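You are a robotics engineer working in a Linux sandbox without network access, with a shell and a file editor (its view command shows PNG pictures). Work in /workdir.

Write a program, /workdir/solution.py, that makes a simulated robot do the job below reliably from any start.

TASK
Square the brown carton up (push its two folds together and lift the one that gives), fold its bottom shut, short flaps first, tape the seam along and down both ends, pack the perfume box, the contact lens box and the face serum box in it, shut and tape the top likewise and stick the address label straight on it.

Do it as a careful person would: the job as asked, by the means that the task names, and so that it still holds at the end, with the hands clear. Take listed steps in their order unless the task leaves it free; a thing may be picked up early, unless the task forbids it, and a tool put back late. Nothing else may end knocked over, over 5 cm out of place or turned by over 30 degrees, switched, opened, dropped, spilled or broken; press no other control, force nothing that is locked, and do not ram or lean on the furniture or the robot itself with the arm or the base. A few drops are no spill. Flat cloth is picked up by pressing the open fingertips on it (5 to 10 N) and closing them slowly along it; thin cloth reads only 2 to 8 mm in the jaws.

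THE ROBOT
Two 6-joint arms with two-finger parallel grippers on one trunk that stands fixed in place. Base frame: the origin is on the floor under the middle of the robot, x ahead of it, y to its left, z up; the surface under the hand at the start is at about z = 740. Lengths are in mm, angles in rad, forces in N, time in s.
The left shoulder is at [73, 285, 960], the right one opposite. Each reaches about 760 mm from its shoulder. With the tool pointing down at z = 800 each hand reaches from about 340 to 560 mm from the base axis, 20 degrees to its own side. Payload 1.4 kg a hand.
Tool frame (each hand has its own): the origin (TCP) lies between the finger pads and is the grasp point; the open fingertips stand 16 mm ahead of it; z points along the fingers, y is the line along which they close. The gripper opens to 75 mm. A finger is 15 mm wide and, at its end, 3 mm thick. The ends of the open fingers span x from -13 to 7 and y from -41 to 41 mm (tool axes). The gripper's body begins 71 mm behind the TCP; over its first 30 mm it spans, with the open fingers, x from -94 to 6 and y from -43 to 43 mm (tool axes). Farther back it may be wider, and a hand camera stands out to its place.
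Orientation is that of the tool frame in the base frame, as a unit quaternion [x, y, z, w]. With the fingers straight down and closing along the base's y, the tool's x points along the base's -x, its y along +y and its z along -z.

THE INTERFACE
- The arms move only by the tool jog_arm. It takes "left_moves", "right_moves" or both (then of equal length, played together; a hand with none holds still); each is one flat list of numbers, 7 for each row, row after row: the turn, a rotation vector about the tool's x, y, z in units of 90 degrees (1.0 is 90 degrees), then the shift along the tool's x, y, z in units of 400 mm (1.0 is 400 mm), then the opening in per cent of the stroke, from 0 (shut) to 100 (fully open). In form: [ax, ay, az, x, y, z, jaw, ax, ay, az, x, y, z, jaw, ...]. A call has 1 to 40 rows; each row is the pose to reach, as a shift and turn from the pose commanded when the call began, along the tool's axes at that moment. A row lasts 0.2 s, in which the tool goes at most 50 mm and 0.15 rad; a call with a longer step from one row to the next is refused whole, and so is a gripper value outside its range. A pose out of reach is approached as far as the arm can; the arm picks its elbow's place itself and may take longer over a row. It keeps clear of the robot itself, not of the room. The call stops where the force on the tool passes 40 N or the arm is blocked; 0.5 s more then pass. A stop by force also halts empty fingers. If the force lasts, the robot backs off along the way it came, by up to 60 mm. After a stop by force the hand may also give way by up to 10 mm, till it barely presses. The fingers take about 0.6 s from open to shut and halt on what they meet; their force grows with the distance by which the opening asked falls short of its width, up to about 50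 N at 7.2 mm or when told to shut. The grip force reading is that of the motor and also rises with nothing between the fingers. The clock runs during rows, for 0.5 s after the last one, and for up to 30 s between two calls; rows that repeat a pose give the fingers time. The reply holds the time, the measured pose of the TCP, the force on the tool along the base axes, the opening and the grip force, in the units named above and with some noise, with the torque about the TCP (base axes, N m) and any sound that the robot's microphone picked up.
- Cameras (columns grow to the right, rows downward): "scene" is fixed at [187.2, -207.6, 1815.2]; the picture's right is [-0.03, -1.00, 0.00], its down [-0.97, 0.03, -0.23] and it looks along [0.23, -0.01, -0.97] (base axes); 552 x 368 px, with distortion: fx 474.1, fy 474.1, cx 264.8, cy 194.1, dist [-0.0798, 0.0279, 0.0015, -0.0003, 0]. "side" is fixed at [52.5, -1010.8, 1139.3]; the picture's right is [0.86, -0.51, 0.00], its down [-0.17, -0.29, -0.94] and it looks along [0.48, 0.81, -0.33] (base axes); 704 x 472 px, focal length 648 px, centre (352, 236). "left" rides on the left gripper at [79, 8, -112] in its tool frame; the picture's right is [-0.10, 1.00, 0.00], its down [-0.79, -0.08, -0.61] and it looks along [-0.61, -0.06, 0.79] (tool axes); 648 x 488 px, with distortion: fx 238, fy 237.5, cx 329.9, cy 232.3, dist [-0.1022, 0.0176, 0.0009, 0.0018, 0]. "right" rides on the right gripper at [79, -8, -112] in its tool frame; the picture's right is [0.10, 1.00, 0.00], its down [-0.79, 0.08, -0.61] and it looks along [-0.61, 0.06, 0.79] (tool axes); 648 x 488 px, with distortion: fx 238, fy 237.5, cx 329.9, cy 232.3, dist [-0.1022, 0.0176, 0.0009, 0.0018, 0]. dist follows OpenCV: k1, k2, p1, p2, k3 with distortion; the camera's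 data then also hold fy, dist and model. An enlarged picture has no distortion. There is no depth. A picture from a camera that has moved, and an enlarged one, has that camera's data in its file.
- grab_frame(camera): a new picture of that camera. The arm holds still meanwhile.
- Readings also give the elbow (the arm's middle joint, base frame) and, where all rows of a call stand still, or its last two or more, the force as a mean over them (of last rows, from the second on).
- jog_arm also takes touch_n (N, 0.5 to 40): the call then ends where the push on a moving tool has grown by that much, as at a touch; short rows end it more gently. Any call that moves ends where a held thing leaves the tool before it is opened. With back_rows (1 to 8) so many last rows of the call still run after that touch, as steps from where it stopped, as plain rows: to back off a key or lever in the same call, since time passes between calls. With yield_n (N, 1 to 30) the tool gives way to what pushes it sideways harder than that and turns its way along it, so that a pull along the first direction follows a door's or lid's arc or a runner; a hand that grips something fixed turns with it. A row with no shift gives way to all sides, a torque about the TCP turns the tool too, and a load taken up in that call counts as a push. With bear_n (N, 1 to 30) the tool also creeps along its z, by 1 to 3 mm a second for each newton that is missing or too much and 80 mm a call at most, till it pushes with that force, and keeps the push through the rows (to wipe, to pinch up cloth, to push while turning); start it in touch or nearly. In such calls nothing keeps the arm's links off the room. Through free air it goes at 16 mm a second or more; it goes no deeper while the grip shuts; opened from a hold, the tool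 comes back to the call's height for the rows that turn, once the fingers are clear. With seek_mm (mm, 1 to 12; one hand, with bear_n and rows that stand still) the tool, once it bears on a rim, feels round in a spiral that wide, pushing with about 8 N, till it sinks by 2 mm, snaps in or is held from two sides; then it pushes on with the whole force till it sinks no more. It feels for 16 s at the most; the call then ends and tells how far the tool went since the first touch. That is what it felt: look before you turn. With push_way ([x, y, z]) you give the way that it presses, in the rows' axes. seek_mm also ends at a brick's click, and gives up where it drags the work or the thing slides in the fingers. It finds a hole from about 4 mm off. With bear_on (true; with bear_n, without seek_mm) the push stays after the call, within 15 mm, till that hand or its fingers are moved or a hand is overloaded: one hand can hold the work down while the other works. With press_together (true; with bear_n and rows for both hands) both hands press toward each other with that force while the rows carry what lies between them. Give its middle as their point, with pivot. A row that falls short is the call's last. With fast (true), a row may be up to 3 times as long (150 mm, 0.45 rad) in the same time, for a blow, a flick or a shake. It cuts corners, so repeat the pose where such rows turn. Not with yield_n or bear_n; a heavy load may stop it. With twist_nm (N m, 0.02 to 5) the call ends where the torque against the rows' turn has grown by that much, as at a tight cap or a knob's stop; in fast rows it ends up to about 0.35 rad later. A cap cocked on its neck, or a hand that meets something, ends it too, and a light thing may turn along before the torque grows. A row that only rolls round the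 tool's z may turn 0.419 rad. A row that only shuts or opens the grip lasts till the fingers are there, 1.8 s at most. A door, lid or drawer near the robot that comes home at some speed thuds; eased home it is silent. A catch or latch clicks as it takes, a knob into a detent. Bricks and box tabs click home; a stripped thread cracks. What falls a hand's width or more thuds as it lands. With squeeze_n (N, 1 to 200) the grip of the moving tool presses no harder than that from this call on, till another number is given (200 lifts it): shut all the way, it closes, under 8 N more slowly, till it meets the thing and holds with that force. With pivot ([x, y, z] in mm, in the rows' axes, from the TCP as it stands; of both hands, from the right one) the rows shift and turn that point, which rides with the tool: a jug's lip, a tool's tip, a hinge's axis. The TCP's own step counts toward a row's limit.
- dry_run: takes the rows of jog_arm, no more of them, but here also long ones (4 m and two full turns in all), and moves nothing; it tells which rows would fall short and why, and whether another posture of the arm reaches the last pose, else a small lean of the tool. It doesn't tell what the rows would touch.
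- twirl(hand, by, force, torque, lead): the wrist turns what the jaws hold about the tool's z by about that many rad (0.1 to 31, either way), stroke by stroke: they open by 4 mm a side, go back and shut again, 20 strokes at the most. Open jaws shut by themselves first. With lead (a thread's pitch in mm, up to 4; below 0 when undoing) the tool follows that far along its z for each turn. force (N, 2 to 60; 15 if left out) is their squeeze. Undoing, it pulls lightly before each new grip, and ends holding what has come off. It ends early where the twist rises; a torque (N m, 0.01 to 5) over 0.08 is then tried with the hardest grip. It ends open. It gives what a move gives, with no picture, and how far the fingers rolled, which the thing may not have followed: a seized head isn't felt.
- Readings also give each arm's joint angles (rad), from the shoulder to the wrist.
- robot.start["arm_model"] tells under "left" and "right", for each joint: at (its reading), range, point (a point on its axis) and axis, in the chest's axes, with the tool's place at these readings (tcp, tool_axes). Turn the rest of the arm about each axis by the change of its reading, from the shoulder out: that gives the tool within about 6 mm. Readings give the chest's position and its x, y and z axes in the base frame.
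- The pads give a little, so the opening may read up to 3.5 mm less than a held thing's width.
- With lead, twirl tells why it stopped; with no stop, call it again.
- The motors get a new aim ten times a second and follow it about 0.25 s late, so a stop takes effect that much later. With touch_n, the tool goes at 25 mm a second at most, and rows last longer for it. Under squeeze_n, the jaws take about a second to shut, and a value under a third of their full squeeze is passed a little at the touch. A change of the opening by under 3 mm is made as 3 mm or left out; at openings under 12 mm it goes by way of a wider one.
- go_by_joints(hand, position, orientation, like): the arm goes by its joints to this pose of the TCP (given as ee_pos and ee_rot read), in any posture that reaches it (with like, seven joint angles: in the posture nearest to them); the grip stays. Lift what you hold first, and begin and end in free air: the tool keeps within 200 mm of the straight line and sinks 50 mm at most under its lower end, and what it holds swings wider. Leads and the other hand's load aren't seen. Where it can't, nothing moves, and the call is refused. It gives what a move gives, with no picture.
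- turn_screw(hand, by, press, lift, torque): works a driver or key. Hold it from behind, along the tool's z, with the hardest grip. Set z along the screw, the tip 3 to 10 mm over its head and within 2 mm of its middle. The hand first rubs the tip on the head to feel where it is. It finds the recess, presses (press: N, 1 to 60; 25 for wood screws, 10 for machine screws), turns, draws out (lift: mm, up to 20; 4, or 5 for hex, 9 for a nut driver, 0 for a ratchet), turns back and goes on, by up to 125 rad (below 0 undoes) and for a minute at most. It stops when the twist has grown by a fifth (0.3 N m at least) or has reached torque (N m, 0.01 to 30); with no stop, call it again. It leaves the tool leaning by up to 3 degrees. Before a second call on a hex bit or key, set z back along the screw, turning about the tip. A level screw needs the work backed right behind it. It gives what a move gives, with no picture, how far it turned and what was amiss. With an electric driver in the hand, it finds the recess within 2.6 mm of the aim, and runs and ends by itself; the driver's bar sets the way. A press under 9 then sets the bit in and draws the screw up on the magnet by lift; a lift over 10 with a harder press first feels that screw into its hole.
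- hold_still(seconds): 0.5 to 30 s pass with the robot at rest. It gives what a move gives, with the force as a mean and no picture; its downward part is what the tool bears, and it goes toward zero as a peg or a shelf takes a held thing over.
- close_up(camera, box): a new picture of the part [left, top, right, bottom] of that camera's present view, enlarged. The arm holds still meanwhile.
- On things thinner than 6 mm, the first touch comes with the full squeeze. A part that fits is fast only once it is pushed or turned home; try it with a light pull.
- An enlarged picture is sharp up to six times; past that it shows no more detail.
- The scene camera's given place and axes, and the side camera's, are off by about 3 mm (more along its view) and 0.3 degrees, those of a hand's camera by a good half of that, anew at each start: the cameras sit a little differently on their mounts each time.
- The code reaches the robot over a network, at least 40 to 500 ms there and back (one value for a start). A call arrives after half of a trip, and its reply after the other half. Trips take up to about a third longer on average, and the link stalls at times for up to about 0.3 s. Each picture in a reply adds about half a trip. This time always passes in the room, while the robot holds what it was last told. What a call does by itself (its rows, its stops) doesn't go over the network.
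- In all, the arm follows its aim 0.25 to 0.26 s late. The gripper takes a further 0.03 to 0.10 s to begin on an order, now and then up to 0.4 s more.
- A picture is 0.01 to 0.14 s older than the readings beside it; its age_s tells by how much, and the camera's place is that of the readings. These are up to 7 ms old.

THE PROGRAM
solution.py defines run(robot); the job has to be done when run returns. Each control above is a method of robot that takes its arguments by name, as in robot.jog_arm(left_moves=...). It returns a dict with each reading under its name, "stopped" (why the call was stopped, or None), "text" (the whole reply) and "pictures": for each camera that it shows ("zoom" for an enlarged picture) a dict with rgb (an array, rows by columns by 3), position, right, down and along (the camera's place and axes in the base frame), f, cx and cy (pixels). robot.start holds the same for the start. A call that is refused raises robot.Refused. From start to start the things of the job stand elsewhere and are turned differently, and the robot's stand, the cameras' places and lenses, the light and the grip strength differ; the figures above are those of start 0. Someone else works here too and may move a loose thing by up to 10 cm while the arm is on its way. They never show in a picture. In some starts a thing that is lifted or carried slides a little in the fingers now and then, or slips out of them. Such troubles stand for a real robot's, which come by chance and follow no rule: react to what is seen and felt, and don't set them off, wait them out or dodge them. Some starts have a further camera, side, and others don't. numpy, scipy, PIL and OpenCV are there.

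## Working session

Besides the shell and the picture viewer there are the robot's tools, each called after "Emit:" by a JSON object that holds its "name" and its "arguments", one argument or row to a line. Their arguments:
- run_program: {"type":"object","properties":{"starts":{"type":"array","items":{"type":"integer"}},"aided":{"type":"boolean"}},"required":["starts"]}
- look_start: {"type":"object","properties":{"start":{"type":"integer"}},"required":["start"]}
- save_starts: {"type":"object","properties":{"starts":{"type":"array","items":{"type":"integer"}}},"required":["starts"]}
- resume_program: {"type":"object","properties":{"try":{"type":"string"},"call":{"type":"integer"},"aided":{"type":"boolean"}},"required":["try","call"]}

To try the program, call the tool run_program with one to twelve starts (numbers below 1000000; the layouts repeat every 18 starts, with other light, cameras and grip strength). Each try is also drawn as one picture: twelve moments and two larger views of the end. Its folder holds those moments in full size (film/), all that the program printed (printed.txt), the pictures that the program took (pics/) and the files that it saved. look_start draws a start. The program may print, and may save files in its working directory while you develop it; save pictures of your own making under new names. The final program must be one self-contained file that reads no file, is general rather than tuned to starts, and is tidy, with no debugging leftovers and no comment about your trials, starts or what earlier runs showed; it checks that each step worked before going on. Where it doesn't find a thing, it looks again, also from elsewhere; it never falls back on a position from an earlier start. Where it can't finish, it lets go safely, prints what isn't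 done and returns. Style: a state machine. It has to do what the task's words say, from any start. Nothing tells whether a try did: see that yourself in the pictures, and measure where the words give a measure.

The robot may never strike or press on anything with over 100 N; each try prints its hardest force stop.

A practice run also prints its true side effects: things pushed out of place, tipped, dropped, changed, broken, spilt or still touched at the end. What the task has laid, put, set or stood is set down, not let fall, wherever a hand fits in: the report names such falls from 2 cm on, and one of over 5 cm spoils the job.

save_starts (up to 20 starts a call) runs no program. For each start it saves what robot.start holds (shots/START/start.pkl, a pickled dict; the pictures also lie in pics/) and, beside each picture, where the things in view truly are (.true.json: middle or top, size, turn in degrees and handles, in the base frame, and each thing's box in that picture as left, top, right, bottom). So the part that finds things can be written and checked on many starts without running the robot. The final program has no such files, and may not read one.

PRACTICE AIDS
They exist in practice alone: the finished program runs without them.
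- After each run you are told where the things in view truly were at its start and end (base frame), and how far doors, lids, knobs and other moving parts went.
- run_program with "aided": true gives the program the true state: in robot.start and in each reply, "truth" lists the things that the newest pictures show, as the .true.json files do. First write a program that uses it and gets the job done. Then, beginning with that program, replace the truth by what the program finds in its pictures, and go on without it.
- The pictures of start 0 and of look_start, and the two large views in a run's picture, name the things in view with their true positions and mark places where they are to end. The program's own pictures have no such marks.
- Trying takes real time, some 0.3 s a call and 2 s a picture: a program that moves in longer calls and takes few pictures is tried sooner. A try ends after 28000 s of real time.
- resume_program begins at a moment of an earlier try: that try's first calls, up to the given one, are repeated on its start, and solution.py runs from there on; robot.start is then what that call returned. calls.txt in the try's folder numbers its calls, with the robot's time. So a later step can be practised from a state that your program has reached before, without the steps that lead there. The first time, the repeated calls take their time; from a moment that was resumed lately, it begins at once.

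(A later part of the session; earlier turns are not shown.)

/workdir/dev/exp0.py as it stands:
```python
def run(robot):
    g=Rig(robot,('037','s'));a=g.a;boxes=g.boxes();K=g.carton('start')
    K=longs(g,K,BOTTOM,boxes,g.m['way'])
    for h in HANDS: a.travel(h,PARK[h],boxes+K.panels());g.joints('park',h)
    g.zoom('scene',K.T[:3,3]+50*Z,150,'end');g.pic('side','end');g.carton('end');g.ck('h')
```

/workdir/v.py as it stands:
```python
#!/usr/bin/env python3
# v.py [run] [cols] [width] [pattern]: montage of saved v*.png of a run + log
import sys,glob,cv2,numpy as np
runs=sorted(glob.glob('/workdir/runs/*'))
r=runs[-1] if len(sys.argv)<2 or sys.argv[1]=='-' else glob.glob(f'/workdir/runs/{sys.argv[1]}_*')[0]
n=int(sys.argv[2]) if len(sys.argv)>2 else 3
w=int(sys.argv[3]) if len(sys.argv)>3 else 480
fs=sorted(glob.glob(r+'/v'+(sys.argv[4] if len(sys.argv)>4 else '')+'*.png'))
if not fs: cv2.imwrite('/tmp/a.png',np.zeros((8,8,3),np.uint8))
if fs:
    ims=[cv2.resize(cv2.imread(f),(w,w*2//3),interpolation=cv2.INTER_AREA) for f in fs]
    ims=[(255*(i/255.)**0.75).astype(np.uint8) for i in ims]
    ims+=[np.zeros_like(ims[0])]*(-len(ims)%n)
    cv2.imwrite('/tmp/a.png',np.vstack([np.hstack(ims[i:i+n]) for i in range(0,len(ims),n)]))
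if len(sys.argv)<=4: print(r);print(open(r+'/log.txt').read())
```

```bash
cd /workdir && ./v.py - 4 400
```

```text
/workdir/runs/039_start8
start t=0 at [ 364.7 -126.3  866.4] x [   7 -100    0] y [   0    0 -100] skew 87 B [-5 87 -2 87] L [0 0 1 0] e1 bt
push left 2 (45, 0, 0, 25) 12
arrived t=354.1 at [ 364.6 -126.2  866.3] x [   7 -100    0] y [   0    0 -100] skew 87 B [-5 87 -2 87] L [0 0 1 0] e1 lt
arrived t=354.1 l tip [474.6 -96.5 977.6] dp [ 0.5 -0.2  3.3] dr [ 0.2 -0.1  0.5] F [ 3.  -3.1  1.2] gap 0.0
arrived t=354.1 r tip [ 289.4 -168.1  962. ] dp [-0.1  0.4  0.7] dr [-0.1  0.3 -0.1] F [-1.1 -0.3  0.5] gap 2.8
far t=369.5 at [ 356.4 -125.5  866.3] x [   8 -100    0] y [   0    0 -100] skew 88 B [-5 90 90 90] L [3 0 6 0] e0 rt
CK t 302
0 t=370.9 l tip [ 379.7 -108.7  921.1] dp [ 12.4 -17.6  21.1] dr [-5.8 -3.4 -0.9] F [-0.5  1.  11.3] gap 0.0
wait t=374.6 l tip [ 379.7 -109.   921.1] dp [ 12.4 -17.8  21.1] dr [-5.9 -3.4 -0.9] F [-0.6  0.8 11.2] gap 0.0
wait t=374.6 at [ 356.4 -125.5  866.3] x [   8 -100    0] y [   0    0 -100] skew 88 B [-5 90 90 90] L [3 0 6 0] e0 rt
wait t=378.5 l tip [ 379.8 -109.   921.4] dp [ 12.4 -17.8  21.4] dr [-6.  -3.5 -0.7] F [-0.8  0.7 11.2] gap 0.0
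wait t=378.5 at [ 356.4 -125.5  866.3] x [   8 -100    0] y [   0    0 -100] skew 88 B [-5 90 90 90] L [3 0 6 0] e0 rt
wait t=382.5 l tip [ 379.7 -109.1  921.4] dp [ 12.4 -17.9  21.4] dr [-5.9 -3.4 -0.9] F [-0.8  0.8 11.1] gap 0.0
wait t=382.5 at [ 356.4 -125.5  866.3] x [   8 -100    0] y [   0    0 -100] skew 88 B [-5 90 90 90] L [3 0 6 0] e0 rt
push right 0 (35, 35, 0, 15) 12
arrived t=386.1 at [ 356.4 -125.5  866.3] x [   8 -100    0] y [   0    0 -100] skew 88 B [-5 90 90 90] L [3 0 6 0] e1 rt
arrived t=386.1 l tip [ 379.8 -109.2  921.5] dp [ 12.5 -18.   21.4] dr [-6.  -3.5 -0.9] F [-0.4  0.3 10.6] gap 0.0
arrived t=386.1 r tip [ 243.5 -147.5  972.6] dp [-1.1  0.5 -0.3] dr [-0.2  0.4  0.2] F [1.  0.  2.5] gap 0.0
-5 t=388.1 l tip [ 379.8 -109.2  921.5] dp [ 12.5 -18.   21.4] dr [-6.  -3.5 -0.9] F [-0.7  0.4 10.4] gap 0.0
-5 t=388.1 r tip [ 274.6 -147.3  974.3] dp [-0.9 -0.9 -1.6] dr [-0.3  0.9 -0.2] F [-3.3  0.6 -2.5] gap 0.0
   t=388.1 at [ 356.4 -125.5  866.3] x [   8 -100    0] y [   0    0 -100] skew 88 B [-5 90 90 90] L [3 0 6 0] e1 rt
0 t=389.5 l tip [ 379.7 -109.2  921.5] dp [ 12.4 -18.   21.4] dr [-6.  -3.5 -0.9] F [-0.8  0.7 11.1] gap 0.0
0 t=389.5 r tip [ 276.6 -146.   973.9] dp [-3.8 -1.6 -3.7] dr [-0.4  1.5 -0.4] F [-3.8  1.  -2.6] gap 0.0
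   t=389.5 at [ 357.5 -125.4  866.3] x [   8 -100    0] y [   0    0 -100] skew 88 B [-5 90 90 90] L [2 0 7 0] e1 rt
5 t=390.8 l tip [ 379.5 -109.   921.2] dp [ 12.2 -17.8  21.2] dr [-5.9 -3.4 -0.9] F [-1.3  0.5 10.8] gap 0.0
5 t=390.8 r tip [ 283.  -145.4  974.2] dp [-5.5 -2.1 -5.4] dr [-0.4  2.3 -0.4] F [-5.3  1.6 -4.8] gap 0.0
   t=390.8 at [ 361.3 -124.5  866.1] x [   8 -100    0] y [  -1    0 -100] skew 88 B [-3 90 90 90] L [0 0 9 0] e0 rt
10 t=392.2 l tip [ 379.3 -108.8  920.9] dp [ 12.  -17.6  20.9] dr [-5.9 -3.3 -0.9] F [-0.4  0.1 10.1] gap 0.0
10 t=392.2 r tip [ 286.9 -145.   974.2] dp [-8.5 -2.6 -6.5] dr [-0.5  2.7  0.1] F [-0.1  2.2  2.4] gap 0.0
   t=392.2 at [ 364.5 -124.5  866. ] x [   8 -100    0] y [  -1    0 -100] skew 88 B [-3 90 90 90] L [ 0  0 11  0] e1 rt
15 t=393.6 l tip [ 378.7 -108.5  920.3] dp [ 11.5 -17.3  20.3] dr [-5.8 -3.2 -0.9] F [-0.1  0.4 10.5] gap 0.0
15 t=393.6 r tip [ 295.1 -143.8  974. ] dp [-8.6 -2.3 -6.9] dr [-0.6  2.7 -0. ] F [-5.1 -1.2 -0.9] gap 0.0
   t=393.6 at [ 370.9 -124.2  865.3] x [   8 -100    0] y [  -2    0 -100] skew 88 B [-2 90 90 90] L [ 0  0 15  0] e0 rt
20 t=394.9 l tip [ 378.1 -107.8  919.6] dp [ 10.9 -16.7  19.6] dr [-5.6 -3.1 -0.9] F [-1.5  1.1  9.5] gap 0.0
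20 t=394.9 r tip [ 301.5 -142.9  973.8] dp [-7.6 -1.5 -6. ] dr [-0.3  2.4 -0.2] F [-4.7  0.2 -2.3] gap 0.0
   t=394.9 at [ 376.  -123.5  864.3] x [   8 -100    0] y [  -3    0 -100] skew 88 B [-1 90 90 90] L [ 0  0 19  0] e1 rt
25 t=396.3 l tip [374.2 -98.9 908.5] dp [ 7.1 -8.3  9.1] dr [-2.8 -1.8 -0.2] F [-2.2  1.6  2.5] gap 0.0
25 t=396.3 r tip [ 308.1 -142.1  974. ] dp [-4.8 -0.4 -3.2] dr [ 0.   1.6 -0.1] F [-3.3 -0.3 -1.4] gap 0.0
   t=396.3 at [ 387.9 -114.5  866.3] x [   8 -100    0] y [   0    0 -100] skew 87 B [-4 89 61 92] L [0 0 6 0] e1 rt
10s r dq [ 0.1 -0.2 -0.3  1.2 -0.3  0.8] tau [ 13  -9 -43 -19  -9   4]
both t=408.4 l tip [371.6 -95.  904.6] dp [ 4.6 -4.6  5.4] dr [-1.7 -1.1 -0.1] F [-1.1  1.1  1.8] gap 0.0
both t=408.4 r tip [ 309.4 -142.   973.7] dp [-3.5 -0.3 -0.6] dr [ 0.2  1.2 -0.2] F [0.2 1.5 1.4] gap 0.0
both t=408.4 at [ 387.5 -109.1  866.3] x [ 13 -99   0] y [   0    0 -100] skew 87 B [-4 89 53 95] L [0 0 6 0] e1 rt
folded t=411.4 at [ 405.1 -103.3  866.3] x [ 19 -98   0] y [   0    0 -100] skew 87 B [-5 89 53 85] L [0 0 6 0] e1 rt
park l dq [-0.3  0.2 -0.1 -0.2 -0.2 -0.6] tau [  10  -19 -137 -118    0   -5]
park r dq [ 0.   0.1 -0.2 -0.1 -0.2 -0.2] tau [  3  77 232 151  -6   2]
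end t=421.7 at [ 404.8 -103.2  866. ] x [ 19 -98   0] y [   0    0 -100] skew 87 B [-5 89 53 85] L [0 0 6 0] e0 bb lb ft bt lt
CK h 359
```

View /tmp/a.png

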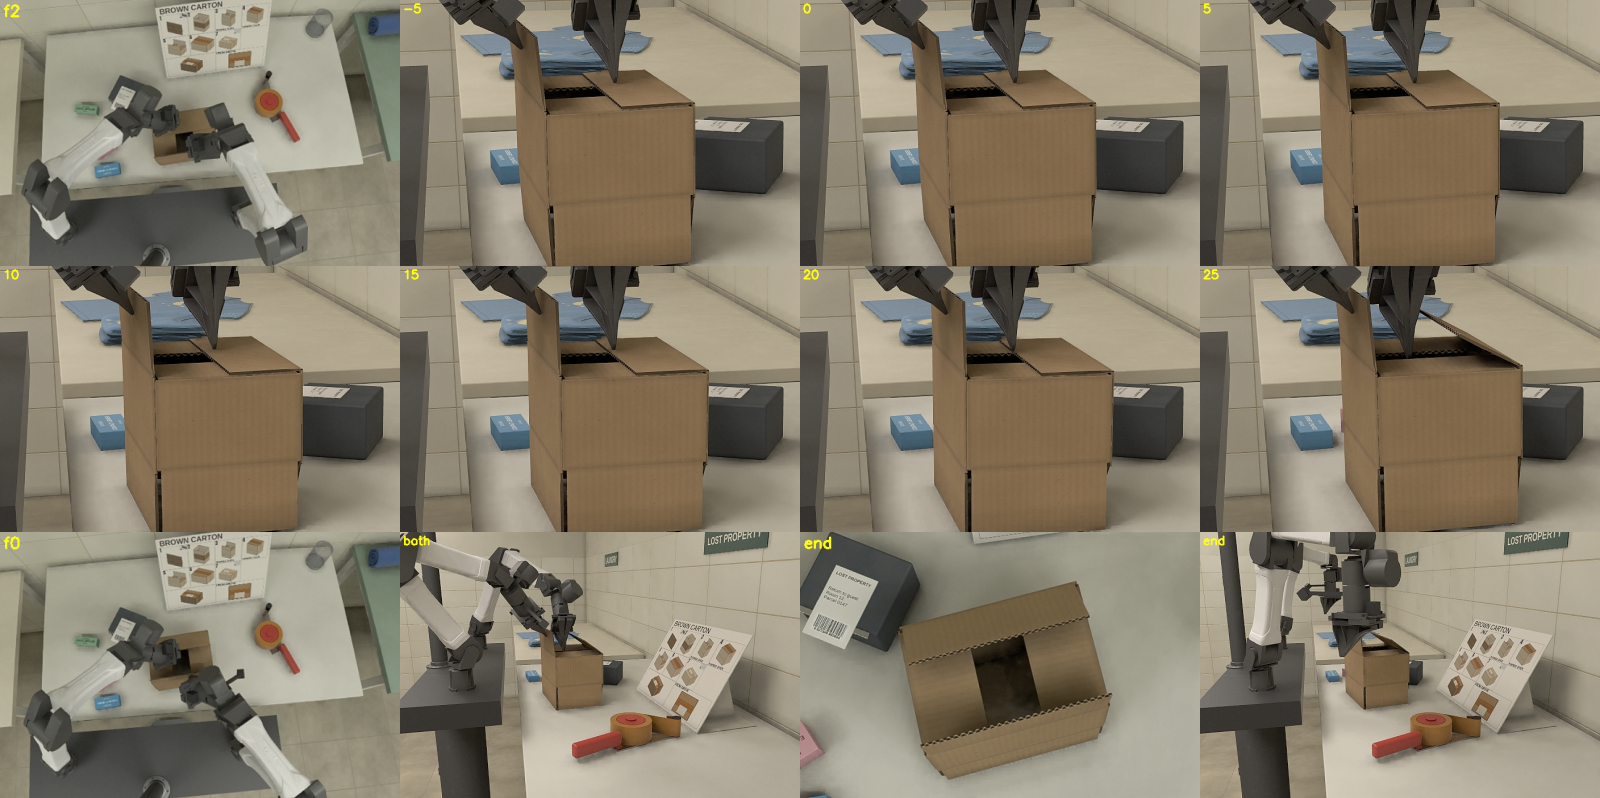

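```bash
cd /workdir && ls && ls dev runs | head -100
```

```text
__pycache__
dev
mk.sh
pics
runs
shots
solution.py
start0
v.py
dev:
arms.py
body.py
cam.py
carton.py
exp.py
exp0.py
eyes.py
fake.py
flat.py
kin.py
moves.py
off.py
rig.py
rig0.py
x_flip.py
x_fold.py

runs:
002_start3
003_start2
004_start7
005_start7
006_start7
007_start7
008_start7
009_start11
010_start15
010_start3
011_start3
012_start8
013_start8
014_start8
015_start8
016_start8
017_start8
018_start8
019_start8
020_start8
021_start8
022_start8
023_start8
024_start8
025_start8
026_start8
027_start8
028_start8
029_start8
030_start8
031_start8
032_start8
033_start8
034_start8
035_start8
036_start8
037_start8
038_start8
039_start8
```

```bash
cd /workdir && cat mk.sh && wc -l dev/*.py && cat dev/kin.py dev/body.py dev/carton.py
```

```text
#!/bin/bash
cd /workdir; cat dev/kin.py dev/cam.py dev/body.py dev/flat.py dev/carton.py dev/arms.py dev/eyes.py dev/moves.py dev/rig.py dev/x_*.py dev/exp0.py > solution.py; python3 -m py_compile solution.py
  207 dev/arms.py
   57 dev/body.py
  153 dev/cam.py
   51 dev/carton.py
   64 dev/exp.py
    5 dev/exp0.py
   87 dev/eyes.py
   34 dev/fake.py
   66 dev/flat.py
  126 dev/kin.py
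   32 dev/moves.py
   23 dev/off.py
  117 dev/rig.py
  106 dev/rig0.py
   38 dev/x_flip.py
   98 dev/x_fold.py
 1264 total
import numpy as np
import cv2
from scipy.optimize import least_squares
from scipy.spatial.transform import Rotation as Rot

# ---------------------------------------------------------------- geometry

X, Y, Z = np.eye(3)
DEG = np.pi / 180
LEFT, RIGHT = "left", "right"


def vec(*a):
    return np.array(a, float)


def unit(v):
    v = np.asarray(v, float)
    return v / np.linalg.norm(v)


def wrap(a):
    return (a + np.pi) % (2 * np.pi) - np.pi


def rot(axis, angle):
    return cv2.Rodrigues(unit(axis) * angle)[0]


def rotvec(R):
    return Rot.from_matrix(R).as_rotvec()


def pose(R, p):
    T = np.eye(4)
    T[:3, :3], T[:3, 3] = R, p
    return T


def inv(T):
    return pose(T[:3, :3].T, -T[:3, :3].T @ T[:3, 3])


def apply(T, p):
    return np.asarray(p, float) @ T[:3, :3].T + T[:3, 3]


def shifted(T, d):
    return pose(T[:3, :3], T[:3, 3] + d)


def turned(T, axis, angle, about):
    R = rot(axis, angle)
    return pose(R @ T[:3, :3], about + R @ (T[:3, 3] - about))


def frame(z, x):
    """Axes with the given z, and x as near to the given one as can be."""
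    z = unit(z)
    x = unit(x - z * np.dot(x, z))
    return np.column_stack([x, np.cross(z, x), z])


def blend(A, B, s):
    R = A[:3, :3] @ cv2.Rodrigues(rotvec(A[:3, :3].T @ B[:3, :3]) * s)[0]
    return pose(R, A[:3, 3] + s * (B[:3, 3] - A[:3, 3]))


def apart(A, B):
    """Distance and angle between two poses."""
    c = (np.trace(A[:3, :3].T @ B[:3, :3]) - 1) / 2
    return np.linalg.norm(A[:3, 3] - B[:3, 3]), np.arccos(np.clip(c, -1, 1))


# ---------------------------------------------------------------- arm model

SIDE = {LEFT: 1.0, RIGHT: -1.0}
MOUNT = {LEFT: vec(60, 300, 960), RIGHT: vec(60, -300, 960)}
SHOULDER, UPPER, FORE, WRIST, HAND, OFFSET, BEND = 20.0, 264.0, 252.2, 74.0, 166.3, 44.0, 0.2402
Q_LOW = vec(-2.583, -1.536, 0.035, -1.536, 0.035, -2.059)
Q_HIGH = vec(3.019, 2.059, 2.96, 1.536, 3.107, 2.059)


def chain(hand, q):
    """Tool pose, joint points and joint axes at the six joint angles q."""
    s = SIDE[hand]
    radial = vec(np.cos(q[0]), -s * np.sin(q[0]), 0)
    normal = vec(-radial[1], radial[0], 0)

    def way(a):
        return radial * np.sin(a) + Z * np.cos(a)

    p1 = MOUNT[hand] + SHOULDER * radial
    p2 = p1 + UPPER * way(q[1])
    p3 = p2 + FORE * way(q[1] + q[2] - BEND)
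    pitch = q[1] + q[2] + q[3]
    p4 = p3 + WRIST * way(pitch)
    back = way(pitch + np.pi / 2)
    z = way(pitch) * np.sin(q[4]) - s * normal * np.cos(q[4])
    side = vec(z[1] * back[2] - z[2] * back[1], z[2] * back[0] - z[0] * back[2], z[0] * back[1] - z[1] * back[0])
    x = back * np.cos(q[5]) - s * side * np.sin(q[5])
    y = side * np.cos(q[5]) + s * back * np.sin(q[5])
    T = pose(np.column_stack([x, y, z]), p4 + HAND * z + OFFSET * x)
    return T, np.array([MOUNT[hand], p1, p2, p3, p4, p4]), np.array([-s * Z, normal, normal, normal, -s * back, -s * z])


def solve(hand, T):
    """Joint angles for a tool pose (elbow up), and how far they are from their ends (rad; below 0: out of reach)."""
    s = SIDE[hand]
    x, z = T[:3, 0], T[:3, 2]
    w = T[:3, 3] - HAND * z - OFFSET * x - MOUNT[hand]
    yaw = np.arctan2(w[1], w[0])
    radial = vec(np.cos(yaw), np.sin(yaw), 0)
    normal = vec(-radial[1], radial[0], 0)
    pitch = np.arctan2(z @ radial, z[2]) % (2 * np.pi)
    r = w @ radial - SHOULDER - WRIST * np.sin(pitch)
    h = w[2] - WRIST * np.cos(pitch)
    c = (r * r + h * h - UPPER ** 2 - FORE ** 2) / (2 * UPPER * FORE)
    elbow = np.arccos(np.clip(c, -1, 1))
    q1 = np.arctan2(r, h) - np.arctan2(FORE * np.sin(elbow), UPPER + FORE * np.cos(elbow))
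    q2 = elbow + BEND
    back = radial * np.cos(pitch) - Z * np.sin(pitch)
    q5 = np.arctan2(s * (T[:3, 1] @ back), x @ back)
    q = vec(-s * yaw, q1, q2, wrap(pitch - q1 - q2), np.arccos(np.clip(-s * (z @ normal), -1, 1)), q5)
    stretch = elbow - 0.3 if c < 1 else -0.3 - (c - 1)
    return q, min(np.min(q - Q_LOW), np.min(Q_HIGH - q), stretch)

# ---------------------------------------------------------------- shapes and clearance

TABLE = 740.0
TIP = vec(0, 0, 16)
# Balls (x, y, z, radius) in the tool frame; a finger's y counts from its inner face.
FINGER = np.array([
    (3, 1.5, 14, 2), (-6, 1.5, 14, 2), (2, 3, 0, 4), (-10, 3, 4, 3), (-21, 3, -2, 3), (0, 6, -15, 6), (-17, 5, -16, 6),
    (-34, 4, -16, 4), (-2, 9, -32, 8), (-22, 8, -33, 9), (-48, 5, -31, 5), (-3, 17, -50, 9), (-25, 12, -50, 11),
    (-48, 8, -49, 9), (-66, 5, -43, 6), (-82, 4, -50, 6), (-98, 3, -53, 6)], float)
PALM = np.array(
    [(x, y, -74, 13) for x in (-6, -31, -57, -83) for y in (-31, 0, 31)]
    + [(-44, 0, z, 31) for z in (-95, -118, -142, -166)] + [(-84, 0, -96, 16)]
    + [(x, 0, -122, 8) for x in (-5, 15, 35, 55)] + [(85, 0, -120, 23)], float)


def hand_balls(gap):
    one = FINGER + vec(0, gap / 2, 0, 0)
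    return np.vstack([one, one * vec(1, -1, 1, 1), PALM])


def arm_balls(hand, q):
    _, p, axes = chain(hand, q)
    away = SIDE[hand] * axes[4]
    balls = [np.r_[p[4] + 46 * away, 34], np.r_[(p[3] + p[4]) / 2 + 30 * away, 32], np.r_[p[3], 42]]
    balls += [np.r_[p[2] + s * (p[3] - p[2]), 42] for s in (0, 0.2, 0.4, 0.6, 0.8)]
    return np.array(balls)


def balls_at(hand, T, gap, load=None):
    """The balls of hand, load and arm with the tool at T, in the base frame."""
    b = hand_balls(gap) if load is None else np.vstack([hand_balls(gap), load])
    return np.vstack([np.column_stack([apply(T, b[:, :3]), b[:, 3]]), arm_balls(hand, solve(hand, T)[0])])


def box_distance(T, half, balls):
    d = np.abs((balls[:, :3] - T[:3, 3]) @ T[:3, :3]) - half
    return np.linalg.norm(np.maximum(d, 0), axis=1) + np.minimum(d.max(1), 0) - balls[:, 3]


def clearance(balls, boxes):
    return min([box_distance(T, half, balls).min() for T, half in boxes], default=999.0)


def ball_clearance(a, b):
    return (np.linalg.norm(a[:, None, :3] - b[None, :, :3], axis=2) - a[:, None, 3] - b[None, :, 3]).min()


def own_clearance(hand, T, balls):
    """How far the hand and wrist stay from their own upper arm."""
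    _, p, _ = chain(hand, solve(hand, T)[0])
    return ball_clearance(balls[:-5], np.array([np.r_[p[1] + s * (p[2] - p[1]), 36] for s in (0, 0.2, 0.4, 0.6)]))


def block(x, y, yaw, size, foot=TABLE):
    """An upright box as (pose of its middle, half sizes)."""
    return pose(rot(Z, yaw), (x, y, foot + size[2] / 2)), np.array(size, float) / 2

# ---------------------------------------------------------------- the opened carton

LONG, WIDE, BOARD, FLAP = 210.0, 150.0, 3.6, 76.8
BOTTOM, LID = -1, 1
WALL_HALF, FLAP_HALF = (50.4, 46.8), (102.5, 72.0)
HALF = vec(LONG / 2 + BOARD, WALL_HALF[0] + BOARD / 2, WIDE / 2 + BOARD)


class Carton:
    """Pose and shape. Its frame: origin in the middle, x along the long walls, y toward the lid, z from wall 0 to wall 2.

    Walls 0 and 2 are the long ones, 1 (at +x) and 3 the short ones. skew is the angle between walls 0 and 3;
    flaps[end][wall] is 0 in line with the wall and 90 degrees when shut.
    """

    def __init__(self, T, skew=np.pi / 2, flaps=None):
        self.T, self.skew = T, skew
        self.flaps = {end: np.zeros(4) if flaps is None else np.array(flaps[end], float) for end in (BOTTOM, LID)}

    def copy(self, T=None):
        return Carton(self.T if T is None else T, self.skew, self.flaps)

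    def wall(self, i):
        """The middle of a wall's board, its direction round the carton and its outward normal, in the carton's frame."""
        slant = vec(np.cos(self.skew), 0, np.sin(self.skew))
        along = (X, slant, -X, -slant)[i]
        out = vec(along[2], 0, -along[0])
        middle = (-WIDE / 2 * slant, LONG / 2 * X, WIDE / 2 * slant, -LONG / 2 * X)[i]
        return middle + BOARD / 2 * out, along, out

    def flap(self, end, i, angle=None):
        """The middle of a flap's crease, the crease's direction, the flap's direction and its outer normal."""
        middle, along, out = self.wall(i)
        a = self.flaps[end][i] if angle is None else angle
        return (middle + end * WALL_HALF[i % 2] * Y, along,
                end * Y * np.cos(a) - out * np.sin(a), out * np.cos(a) + end * Y * np.sin(a))

    def panels(self):
        """Walls, bottom flaps and lid flaps as boxes in the base frame."""
        boxes = []
        for i in range(4):
            middle, along, out = self.wall(i)
            boxes.append((pose(np.column_stack([along, np.cross(out, along), out]), middle),
                          vec((LONG, WIDE)[i % 2] / 2, WALL_HALF[i % 2], BOARD / 2)))
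        for end in (BOTTOM, LID):
            for i in range(4):
                crease, along, way, out = self.flap(end, i)
                boxes.append((pose(np.column_stack([along, np.cross(out, along), out]), crease + way * FLAP / 2),
                              vec(FLAP_HALF[i % 2], FLAP / 2, BOARD / 2)))
        return [(self.T @ T, half) for T, half in boxes]
```

```bash
cd /workdir && cat dev/arms.py dev/moves.py dev/eyes.py
```

```text
# ---------------------------------------------------------------- moving the arms

HANDS = (LEFT, RIGHT)
OTHER = {LEFT: RIGHT, RIGHT: LEFT}
STROKE = 75.0
BODY = [block(30, 0, 0, (260, 850, 125))] + [block(*MOUNT[h][:2], 0, (104, 92, 250)) for h in HANDS]
TOP = pose(np.eye(3), (900, 0, TABLE - 50)), vec(780, 1500, 50)


class Trouble(Exception):
    """A step can't go on as planned."""


def down(yaw=0.0, pitch=0.0, roll=0.0):
    """Tool axes pointing down, turned by yaw; the fingers lean outward by pitch and to the left by roll (degrees)."""
    return rot(Z, yaw * DEG) @ rot(Y, -pitch * DEG) @ rot(X, roll * DEG) @ np.diag([-1.0, 1, -1])


def placed(R, point, on_tool=TIP):
    """The tool pose with axes R that puts a point of the tool at a given place."""
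    return pose(R, np.asarray(point, float) - R @ np.asarray(on_tool, float))


class Arms:
    """Both arms, in true poses: what the motors read is corrected by each arm's joint offsets and shift."""

    def __init__(self, robot):
        self.robot, self.reading = robot, robot.start
        self.fix = {h: np.zeros(9) for h in HANDS}
        self.sent = {h: self.raw(h) for h in HANDS}
        self.jaw = {h: 100.0 for h in HANDS}
        self.load = {h: None for h in HANDS}
        self.random = np.random.default_rng(0)

    def raw(self, hand):
        return pose(Rot.from_quat(self.reading[hand + "_ee_rot"]).as_matrix(), self.reading[hand + "_ee_pos"])

    def joints(self, hand):
        return np.delete(np.array(self.reading[hand + "_joint angles"], float), 2)

    def true(self, hand, T, fix=None):
        fix = self.fix[hand] if fix is None else fix
        return shifted(chain(hand, solve(hand, T)[0] + fix[:6])[0], fix[6:])

    def solve(self, hand, T):
        """The motors' angles for a true pose, and their distance from the joints' ends."""
        q, margin = solve(hand, shifted(T, -self.fix[hand][6:]))
        own = q - self.fix[hand][:6]
        return own, min(margin, np.min(own - Q_LOW), np.min(Q_HIGH - own))

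    def forward(self, hand, q):
        return shifted(chain(hand, q + self.fix[hand][:6])[0], self.fix[hand][6:])

    def at(self, hand):
        return self.true(hand, self.raw(hand))

    def aim(self, hand):
        return self.true(hand, self.sent[hand])

    def gap(self, hand):
        return float(self.reading[hand + "_finger_gap"])

    def force(self, hand):
        return np.array(self.reading.get(hand + "_mean force", self.reading[hand + "_wrist_force"]), float)

    def balls(self, hand, T=None, gap=None):
        T = self.at(hand) if T is None else T
        return balls_at(hand, T, self.gap(hand) if gap is None else gap, self.load[hand])

    def rest(self, seconds=0.5):
        self.reading = self.robot.hold_still(seconds=seconds)

    def play(self, paths, jaws=None, **options):
        """Plays true poses as rows. Returns why it was stopped, or None."""
        self.jaw.update(jaws or {})
        count = max(map(len, paths.values()))
        raws = {}
        for hand, path in paths.items():
            solved = [self.solve(hand, T) for T in path]
            if min(margin for _, margin in solved) < 0:
                raise Trouble(f"the {hand} hand can't reach that far")
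            raws[hand] = [chain(hand, q)[0] for q, _ in solved]
            raws[hand] += raws[hand][-1:] * (count - len(path))
        for first in range(0, count, 40):
            rows = {}
            for hand, path in raws.items():
                steps = [inv(self.sent[hand]) @ T for T in path[first:first + 40]]
                rows[hand + "_moves"] = [float(v) for D in steps
                                         for v in (*rotvec(D[:3, :3]) / (np.pi / 2), *D[:3, 3] / 400, self.jaw[hand])]
            self.reading = self.robot.jog_arm(**rows, **options)
            stopped, short = self.reading["stopped"], "out of reach" in self.reading["text"]
            for hand, path in raws.items():
                self.sent[hand] = self.raw(hand) if short else path[:first + 40][-1]
            if stopped:
                self.sent = {h: self.raw(h) for h in HANDS}
            if short:
                raise Trouble("an arm fell short of its way")
            if stopped:
                return stopped
        return None

    def follow(self, ways, speed=150.0, spin=0.5, jaws=None, **options):
        """Takes each hand from its aim through its poses, all in step, setting off and arriving gently."""
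        count = max(map(len, ways.values()))
        ways = {h: [self.aim(h)] + list(w) + list(w[-1:]) * (count - len(w)) for h, w in ways.items()}
        times = [0.0]
        for i in range(count):
            need = 1e-4
            for hand, way in ways.items():
                far, turn = apart(way[i], way[i + 1])
                swing = np.abs(self.solve(hand, way[i])[0] - self.solve(hand, way[i + 1])[0]).max()
                need = max(need, far / min(speed, 220), turn / min(spin, 0.65), swing / 0.8)
            times.append(times[-1] + need)
        rows = int(np.ceil(times[-1] / 0.2)) + (1 if times[-1] > 0.4 else 0)
        pace = np.ones(rows)
        pace[[0, -1]] = 0.5
        moments = np.interp(np.cumsum(pace) / pace.sum() * times[-1], times, np.arange(count + 1))
        legs = np.minimum(moments.astype(int), count - 1)
        paths = {h: [blend(w[i], w[i + 1], m - i) for i, m in zip(legs, moments)] for h, w in ways.items()}
        return self.play(paths, jaws, **options)

    def move(self, hand, *way, **options):
        return self.follow({hand: way}, **options)

    def shift(self, hand, by, **options):
        return self.move(hand, shifted(self.aim(hand), np.asarray(by, float)), **options)

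    def grip(self, hand, opening, **options):
        """Opens or shuts the fingers to so many mm."""
        return self.play({hand: [self.aim(hand)]}, {hand: float(np.clip(opening / STROKE * 100, 0, 100))}, **options)

    def settle(self, goals, within=0.6, tries=3):
        """Trims the aims till the hands are read at their goals."""
        for _ in range(tries):
            off = {h: T for h, T in goals.items()
                   if apart(T, self.at(h))[0] > within or apart(T, self.at(h))[1] > within / 100}
            if not off:
                return
            self.follow({h: [T @ inv(self.at(h)) @ self.aim(h)] for h, T in off.items()})

    def press_through(self, hand, way, speed=50.0):
        """Leads a loaded hand through poses, adding to each what the arm has given way so far."""
        for T in way:
            give = self.solve(hand, self.aim(hand))[0] - self.solve(hand, self.at(hand))[0]
            stopped = self.move(hand, self.forward(hand, self.solve(hand, T)[0] + give), speed=speed)
            if stopped:
                return stopped
        return None

    def room(self, hand, T, boxes, others, gap=None):
        """How far hand, load and arm stay from the boxes, the table, the trunk and the other arm's balls."""
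        balls = self.balls(hand, T, gap)
        return min(clearance(balls, boxes + [TOP] + BODY), ball_clearance(balls, others) - 10, own_clearance(hand, T, balls))

    def route(self, hand, goal, boxes, keep=20.0):
        """Poses that lead the hand by its joints to the goal, clear of everything."""
        others = self.balls(OTHER[hand])
        start = self.aim(hand)
        (first, _), (last, margin) = self.solve(hand, start), self.solve(hand, goal)
        if margin < 0:
            raise Trouble(f"the {hand} hand can't reach that far")
        ends = [(T, self.room(hand, T, boxes, others)) for T in (start, goal)]
        if ends[1][1] < 0:
            raise Trouble(f"no room for the {hand} hand there")

        def poses(a, b):
            n = int(np.abs(b - a).max() / 0.05) + 1
            return [self.forward(hand, a + (b - a) * (i + 1) / n) for i in range(n)]

        def clear(a, b):
            way = poses(a, b)
            for T in way[len(way) // 2::2] + way[::2]:
                need = min([keep] + [room - 2 + 0.15 * apart(T, end)[0] for end, room in ends])
                if self.room(hand, T, boxes, others) < need:
                    return False
            return True

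        def lifted(T, q):
            ups = [self.solve(hand, shifted(T, dz * Z + dx * X)) for dz in (60, 130, 210, 300) for dx in (0, -60)]
            return [q] + [up for up, margin in ups if margin > 0.02 and clear(q, up)]

        def length(stops):
            return sum(np.abs(b - a).max() for a, b in zip(stops[:-1], stops[1:]))

        def joined(stops):
            return [T for a, b in zip(stops[:-1], stops[1:]) for T in poses(a, b)]

        if clear(first, last):
            return poses(first, last)
        outs, ins = lifted(start, first), lifted(goal, last)
        for stops in sorted(([first, a, b, last] for a in outs for b in ins), key=length):
            if clear(stops[1], stops[2]):
                return joined(stops)
        for attempt in range(150):
            a, b = outs[self.random.integers(len(outs))], ins[self.random.integers(len(ins))]
            via = np.clip((a + b) / 2 + self.random.normal(0, 0.25 + attempt / 200, 6), Q_LOW + 0.15, Q_HIGH - 0.15)
            same = np.abs(self.solve(hand, self.forward(hand, via))[0] - via).max() < 1e-3
            way = joined([first, a, via, b, last]) if same and clear(a, via) and clear(via, b) else None
            if way and min(self.solve(hand, T)[1] for T in way) > 0:
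                return way
        raise Trouble(f"no clear way for the {hand} hand")

    def travel(self, hand, goal, boxes, keep=20.0, speed=220.0, spin=0.65, jaws=None):
        stopped = self.follow({hand: self.route(hand, goal, boxes, keep)}, speed, spin, jaws)
        if stopped:
            raise Trouble(f"the {hand} hand was stopped on its way: {stopped}")

# ---------------------------------------------------------------- choosing postures

def score(arms, hand, steps, gap, others, enough, beat):
    """The least of reach margin (in half degrees) and clearance (mm) over steps: (pose, boxes to avoid, boxes the tip may touch)."""
    worst = enough
    for T, _, _ in steps:
        worst = min(worst, arms.solve(hand, T)[1] / DEG * 2)
        if worst <= beat:
            return worst
    for T, avoid, touch in steps:
        balls = arms.balls(hand, T, gap)
        depth = (balls[:, :3] - T[:3, 3]) @ T[:3, 2] + balls[:, 3]
        hind = balls[(depth < -12) | (np.arange(len(balls)) >= 2 * len(FINGER))]
        worst = min(worst, clearance(balls, avoid + BODY), clearance(hind, touch + [TOP]), own_clearance(hand, T, balls))
        if others is not None:
            worst = min(worst, ball_clearance(balls, others) - 10)
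        if worst <= beat:
            break
    return worst


def best(arms, hand, options, steps, gap, enough=25.0, others=None):
    """The first option whose steps have enough room, else the one with most."""
    top, chosen = -np.inf, None
    for option in options:
        value = score(arms, hand, steps(option), gap, others, enough, top)
        if value > top:
            top, chosen = value, option
        if top >= enough:
            break
    return chosen, top

# ---------------------------------------------------------------- cameras and calibration

PARK = {LEFT: pose(down(40), (260, 520, 1000)), RIGHT: pose(down(-40), (260, -520, 1000))}
FIX_SPREAD = np.r_[np.full(6, 2.5 * DEG), 10, 10, 6]
MODEL_SPREAD = np.r_[np.full(3, 0.25 * DEG), np.full(3, 1.2)]


class Eyes:
    """Takes pictures and gives each its camera's true pose."""

    def __init__(self, robot, arms):
        self.robot, self.arms = robot, arms
        pictures = robot.start["pictures"]
        self.mount = {h: inv(arms.raw(h)) @ View(pictures[h]).T for h in HANDS}
        self.lens = {name: View(pictures[name]) for name in (*HANDS, "scene")}
        self.white = {}

    def look(self, camera):
        reply = self.robot.grab_frame(camera=camera)
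        data = reply["pictures"][camera]
        if camera not in HANDS:
            view = View(data)
            self.white[camera] = view.white
            return view
        raw = View(data, white=np.ones(3)).T @ inv(self.mount[camera])
        view = View(data, self.arms.true(camera, raw) @ self.mount[camera])
        view.raw, view.mount = raw, self.mount[camera]
        view.hidden = own_hand(view, self.arms.gap(camera))
        return view

    def zoom(self, point, radius):
        """An enlarged scene picture round a point."""
        lens = self.lens["scene"]
        middle = lens.project(point)
        half = radius * lens.f[0] / np.linalg.norm(lens.T[:3, 3] - point) * vec(1.3, 1)
        box = np.r_[np.maximum(middle - half, 0), np.minimum(middle + half, lens.size)]
        reply = self.robot.close_up(camera="scene", box=[int(v) for v in box])
        return View(reply["pictures"]["zoom"], white=self.white["scene"])

    def viewpoints(self, hand, middle, boxes, count=7):
        """Poses from which the hand's camera sees a point, unlike enough to tell all joint offsets apart."""
        arms, others = self.arms, self.arms.balls(OTHER[hand])
        choices = []
        for _ in range(4000):
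            R = down(*arms.random.uniform((-100, -40, -55), (100, 40, 55)))
            sight = R @ unit(vec(-0.33, 0, 1.0))
            T = placed(R, middle - sight * arms.random.uniform(250, 360), self.mount[hand][:3, 3])
            if sight[2] < -0.6 and 200 < T[0, 3] < 540 and arms.solve(hand, T)[1] > 0.15:
                if arms.room(hand, T, boxes, others) > 60:
                    choices.append((T, self.sensitivity(hand, T)))
            if len(choices) == 60:
                break
        known, chosen = np.eye(9), []
        for _ in range(min(count, len(choices))):
            T, J = choices.pop(int(np.argmax([np.linalg.slogdet(known + J.T @ J)[1] for _, J in choices])))
            known += J.T @ J
            chosen.append(T)
        return sorted(chosen, key=lambda T: arms.solve(hand, T)[0][5])

    def sensitivity(self, hand, T):
        base = self.arms.true(hand, T, np.zeros(9)) @ self.mount[hand]
        moved = [self.arms.true(hand, T, step) @ self.mount[hand] for step in np.diag(FIX_SPREAD) / 10]
        return np.array([difference(base, M) / MODEL_SPREAD for M in moved]).T * 10

    def calibrate(self, hand, sights):
        """Fits the arm's offsets to sights: (tool pose read, camera pose seen, that fit's normal matrix).

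        Returns each sight's misfit.
        """
        spreads = [np.linalg.inv(normal / 9 + 1e-6 * np.eye(6)) + np.diag(MODEL_SPREAD ** 2) for _, _, normal in sights]
        weights = [np.linalg.inv(np.linalg.cholesky(spread)) for spread in spreads]

        def misses(x):
            rows = [weight @ difference(seen, self.arms.true(hand, raw, x * FIX_SPREAD) @ self.mount[hand])
                    for (raw, seen, _), weight in zip(sights, weights)]
            return np.concatenate(rows + [x])

        fit = least_squares(misses, self.arms.fix[hand] / FIX_SPREAD, loss="soft_l1", f_scale=2.0)
        self.arms.fix[hand] = fit.x * FIX_SPREAD
        return np.linalg.norm(fit.fun[:-9].reshape(-1, 6), axis=1)


def difference(A, B):
    """The turn and shift that lead from A to B, in A's axes."""
    D = inv(A) @ B
    return np.r_[rotvec(D[:3, :3]), D[:3, 3]]
```

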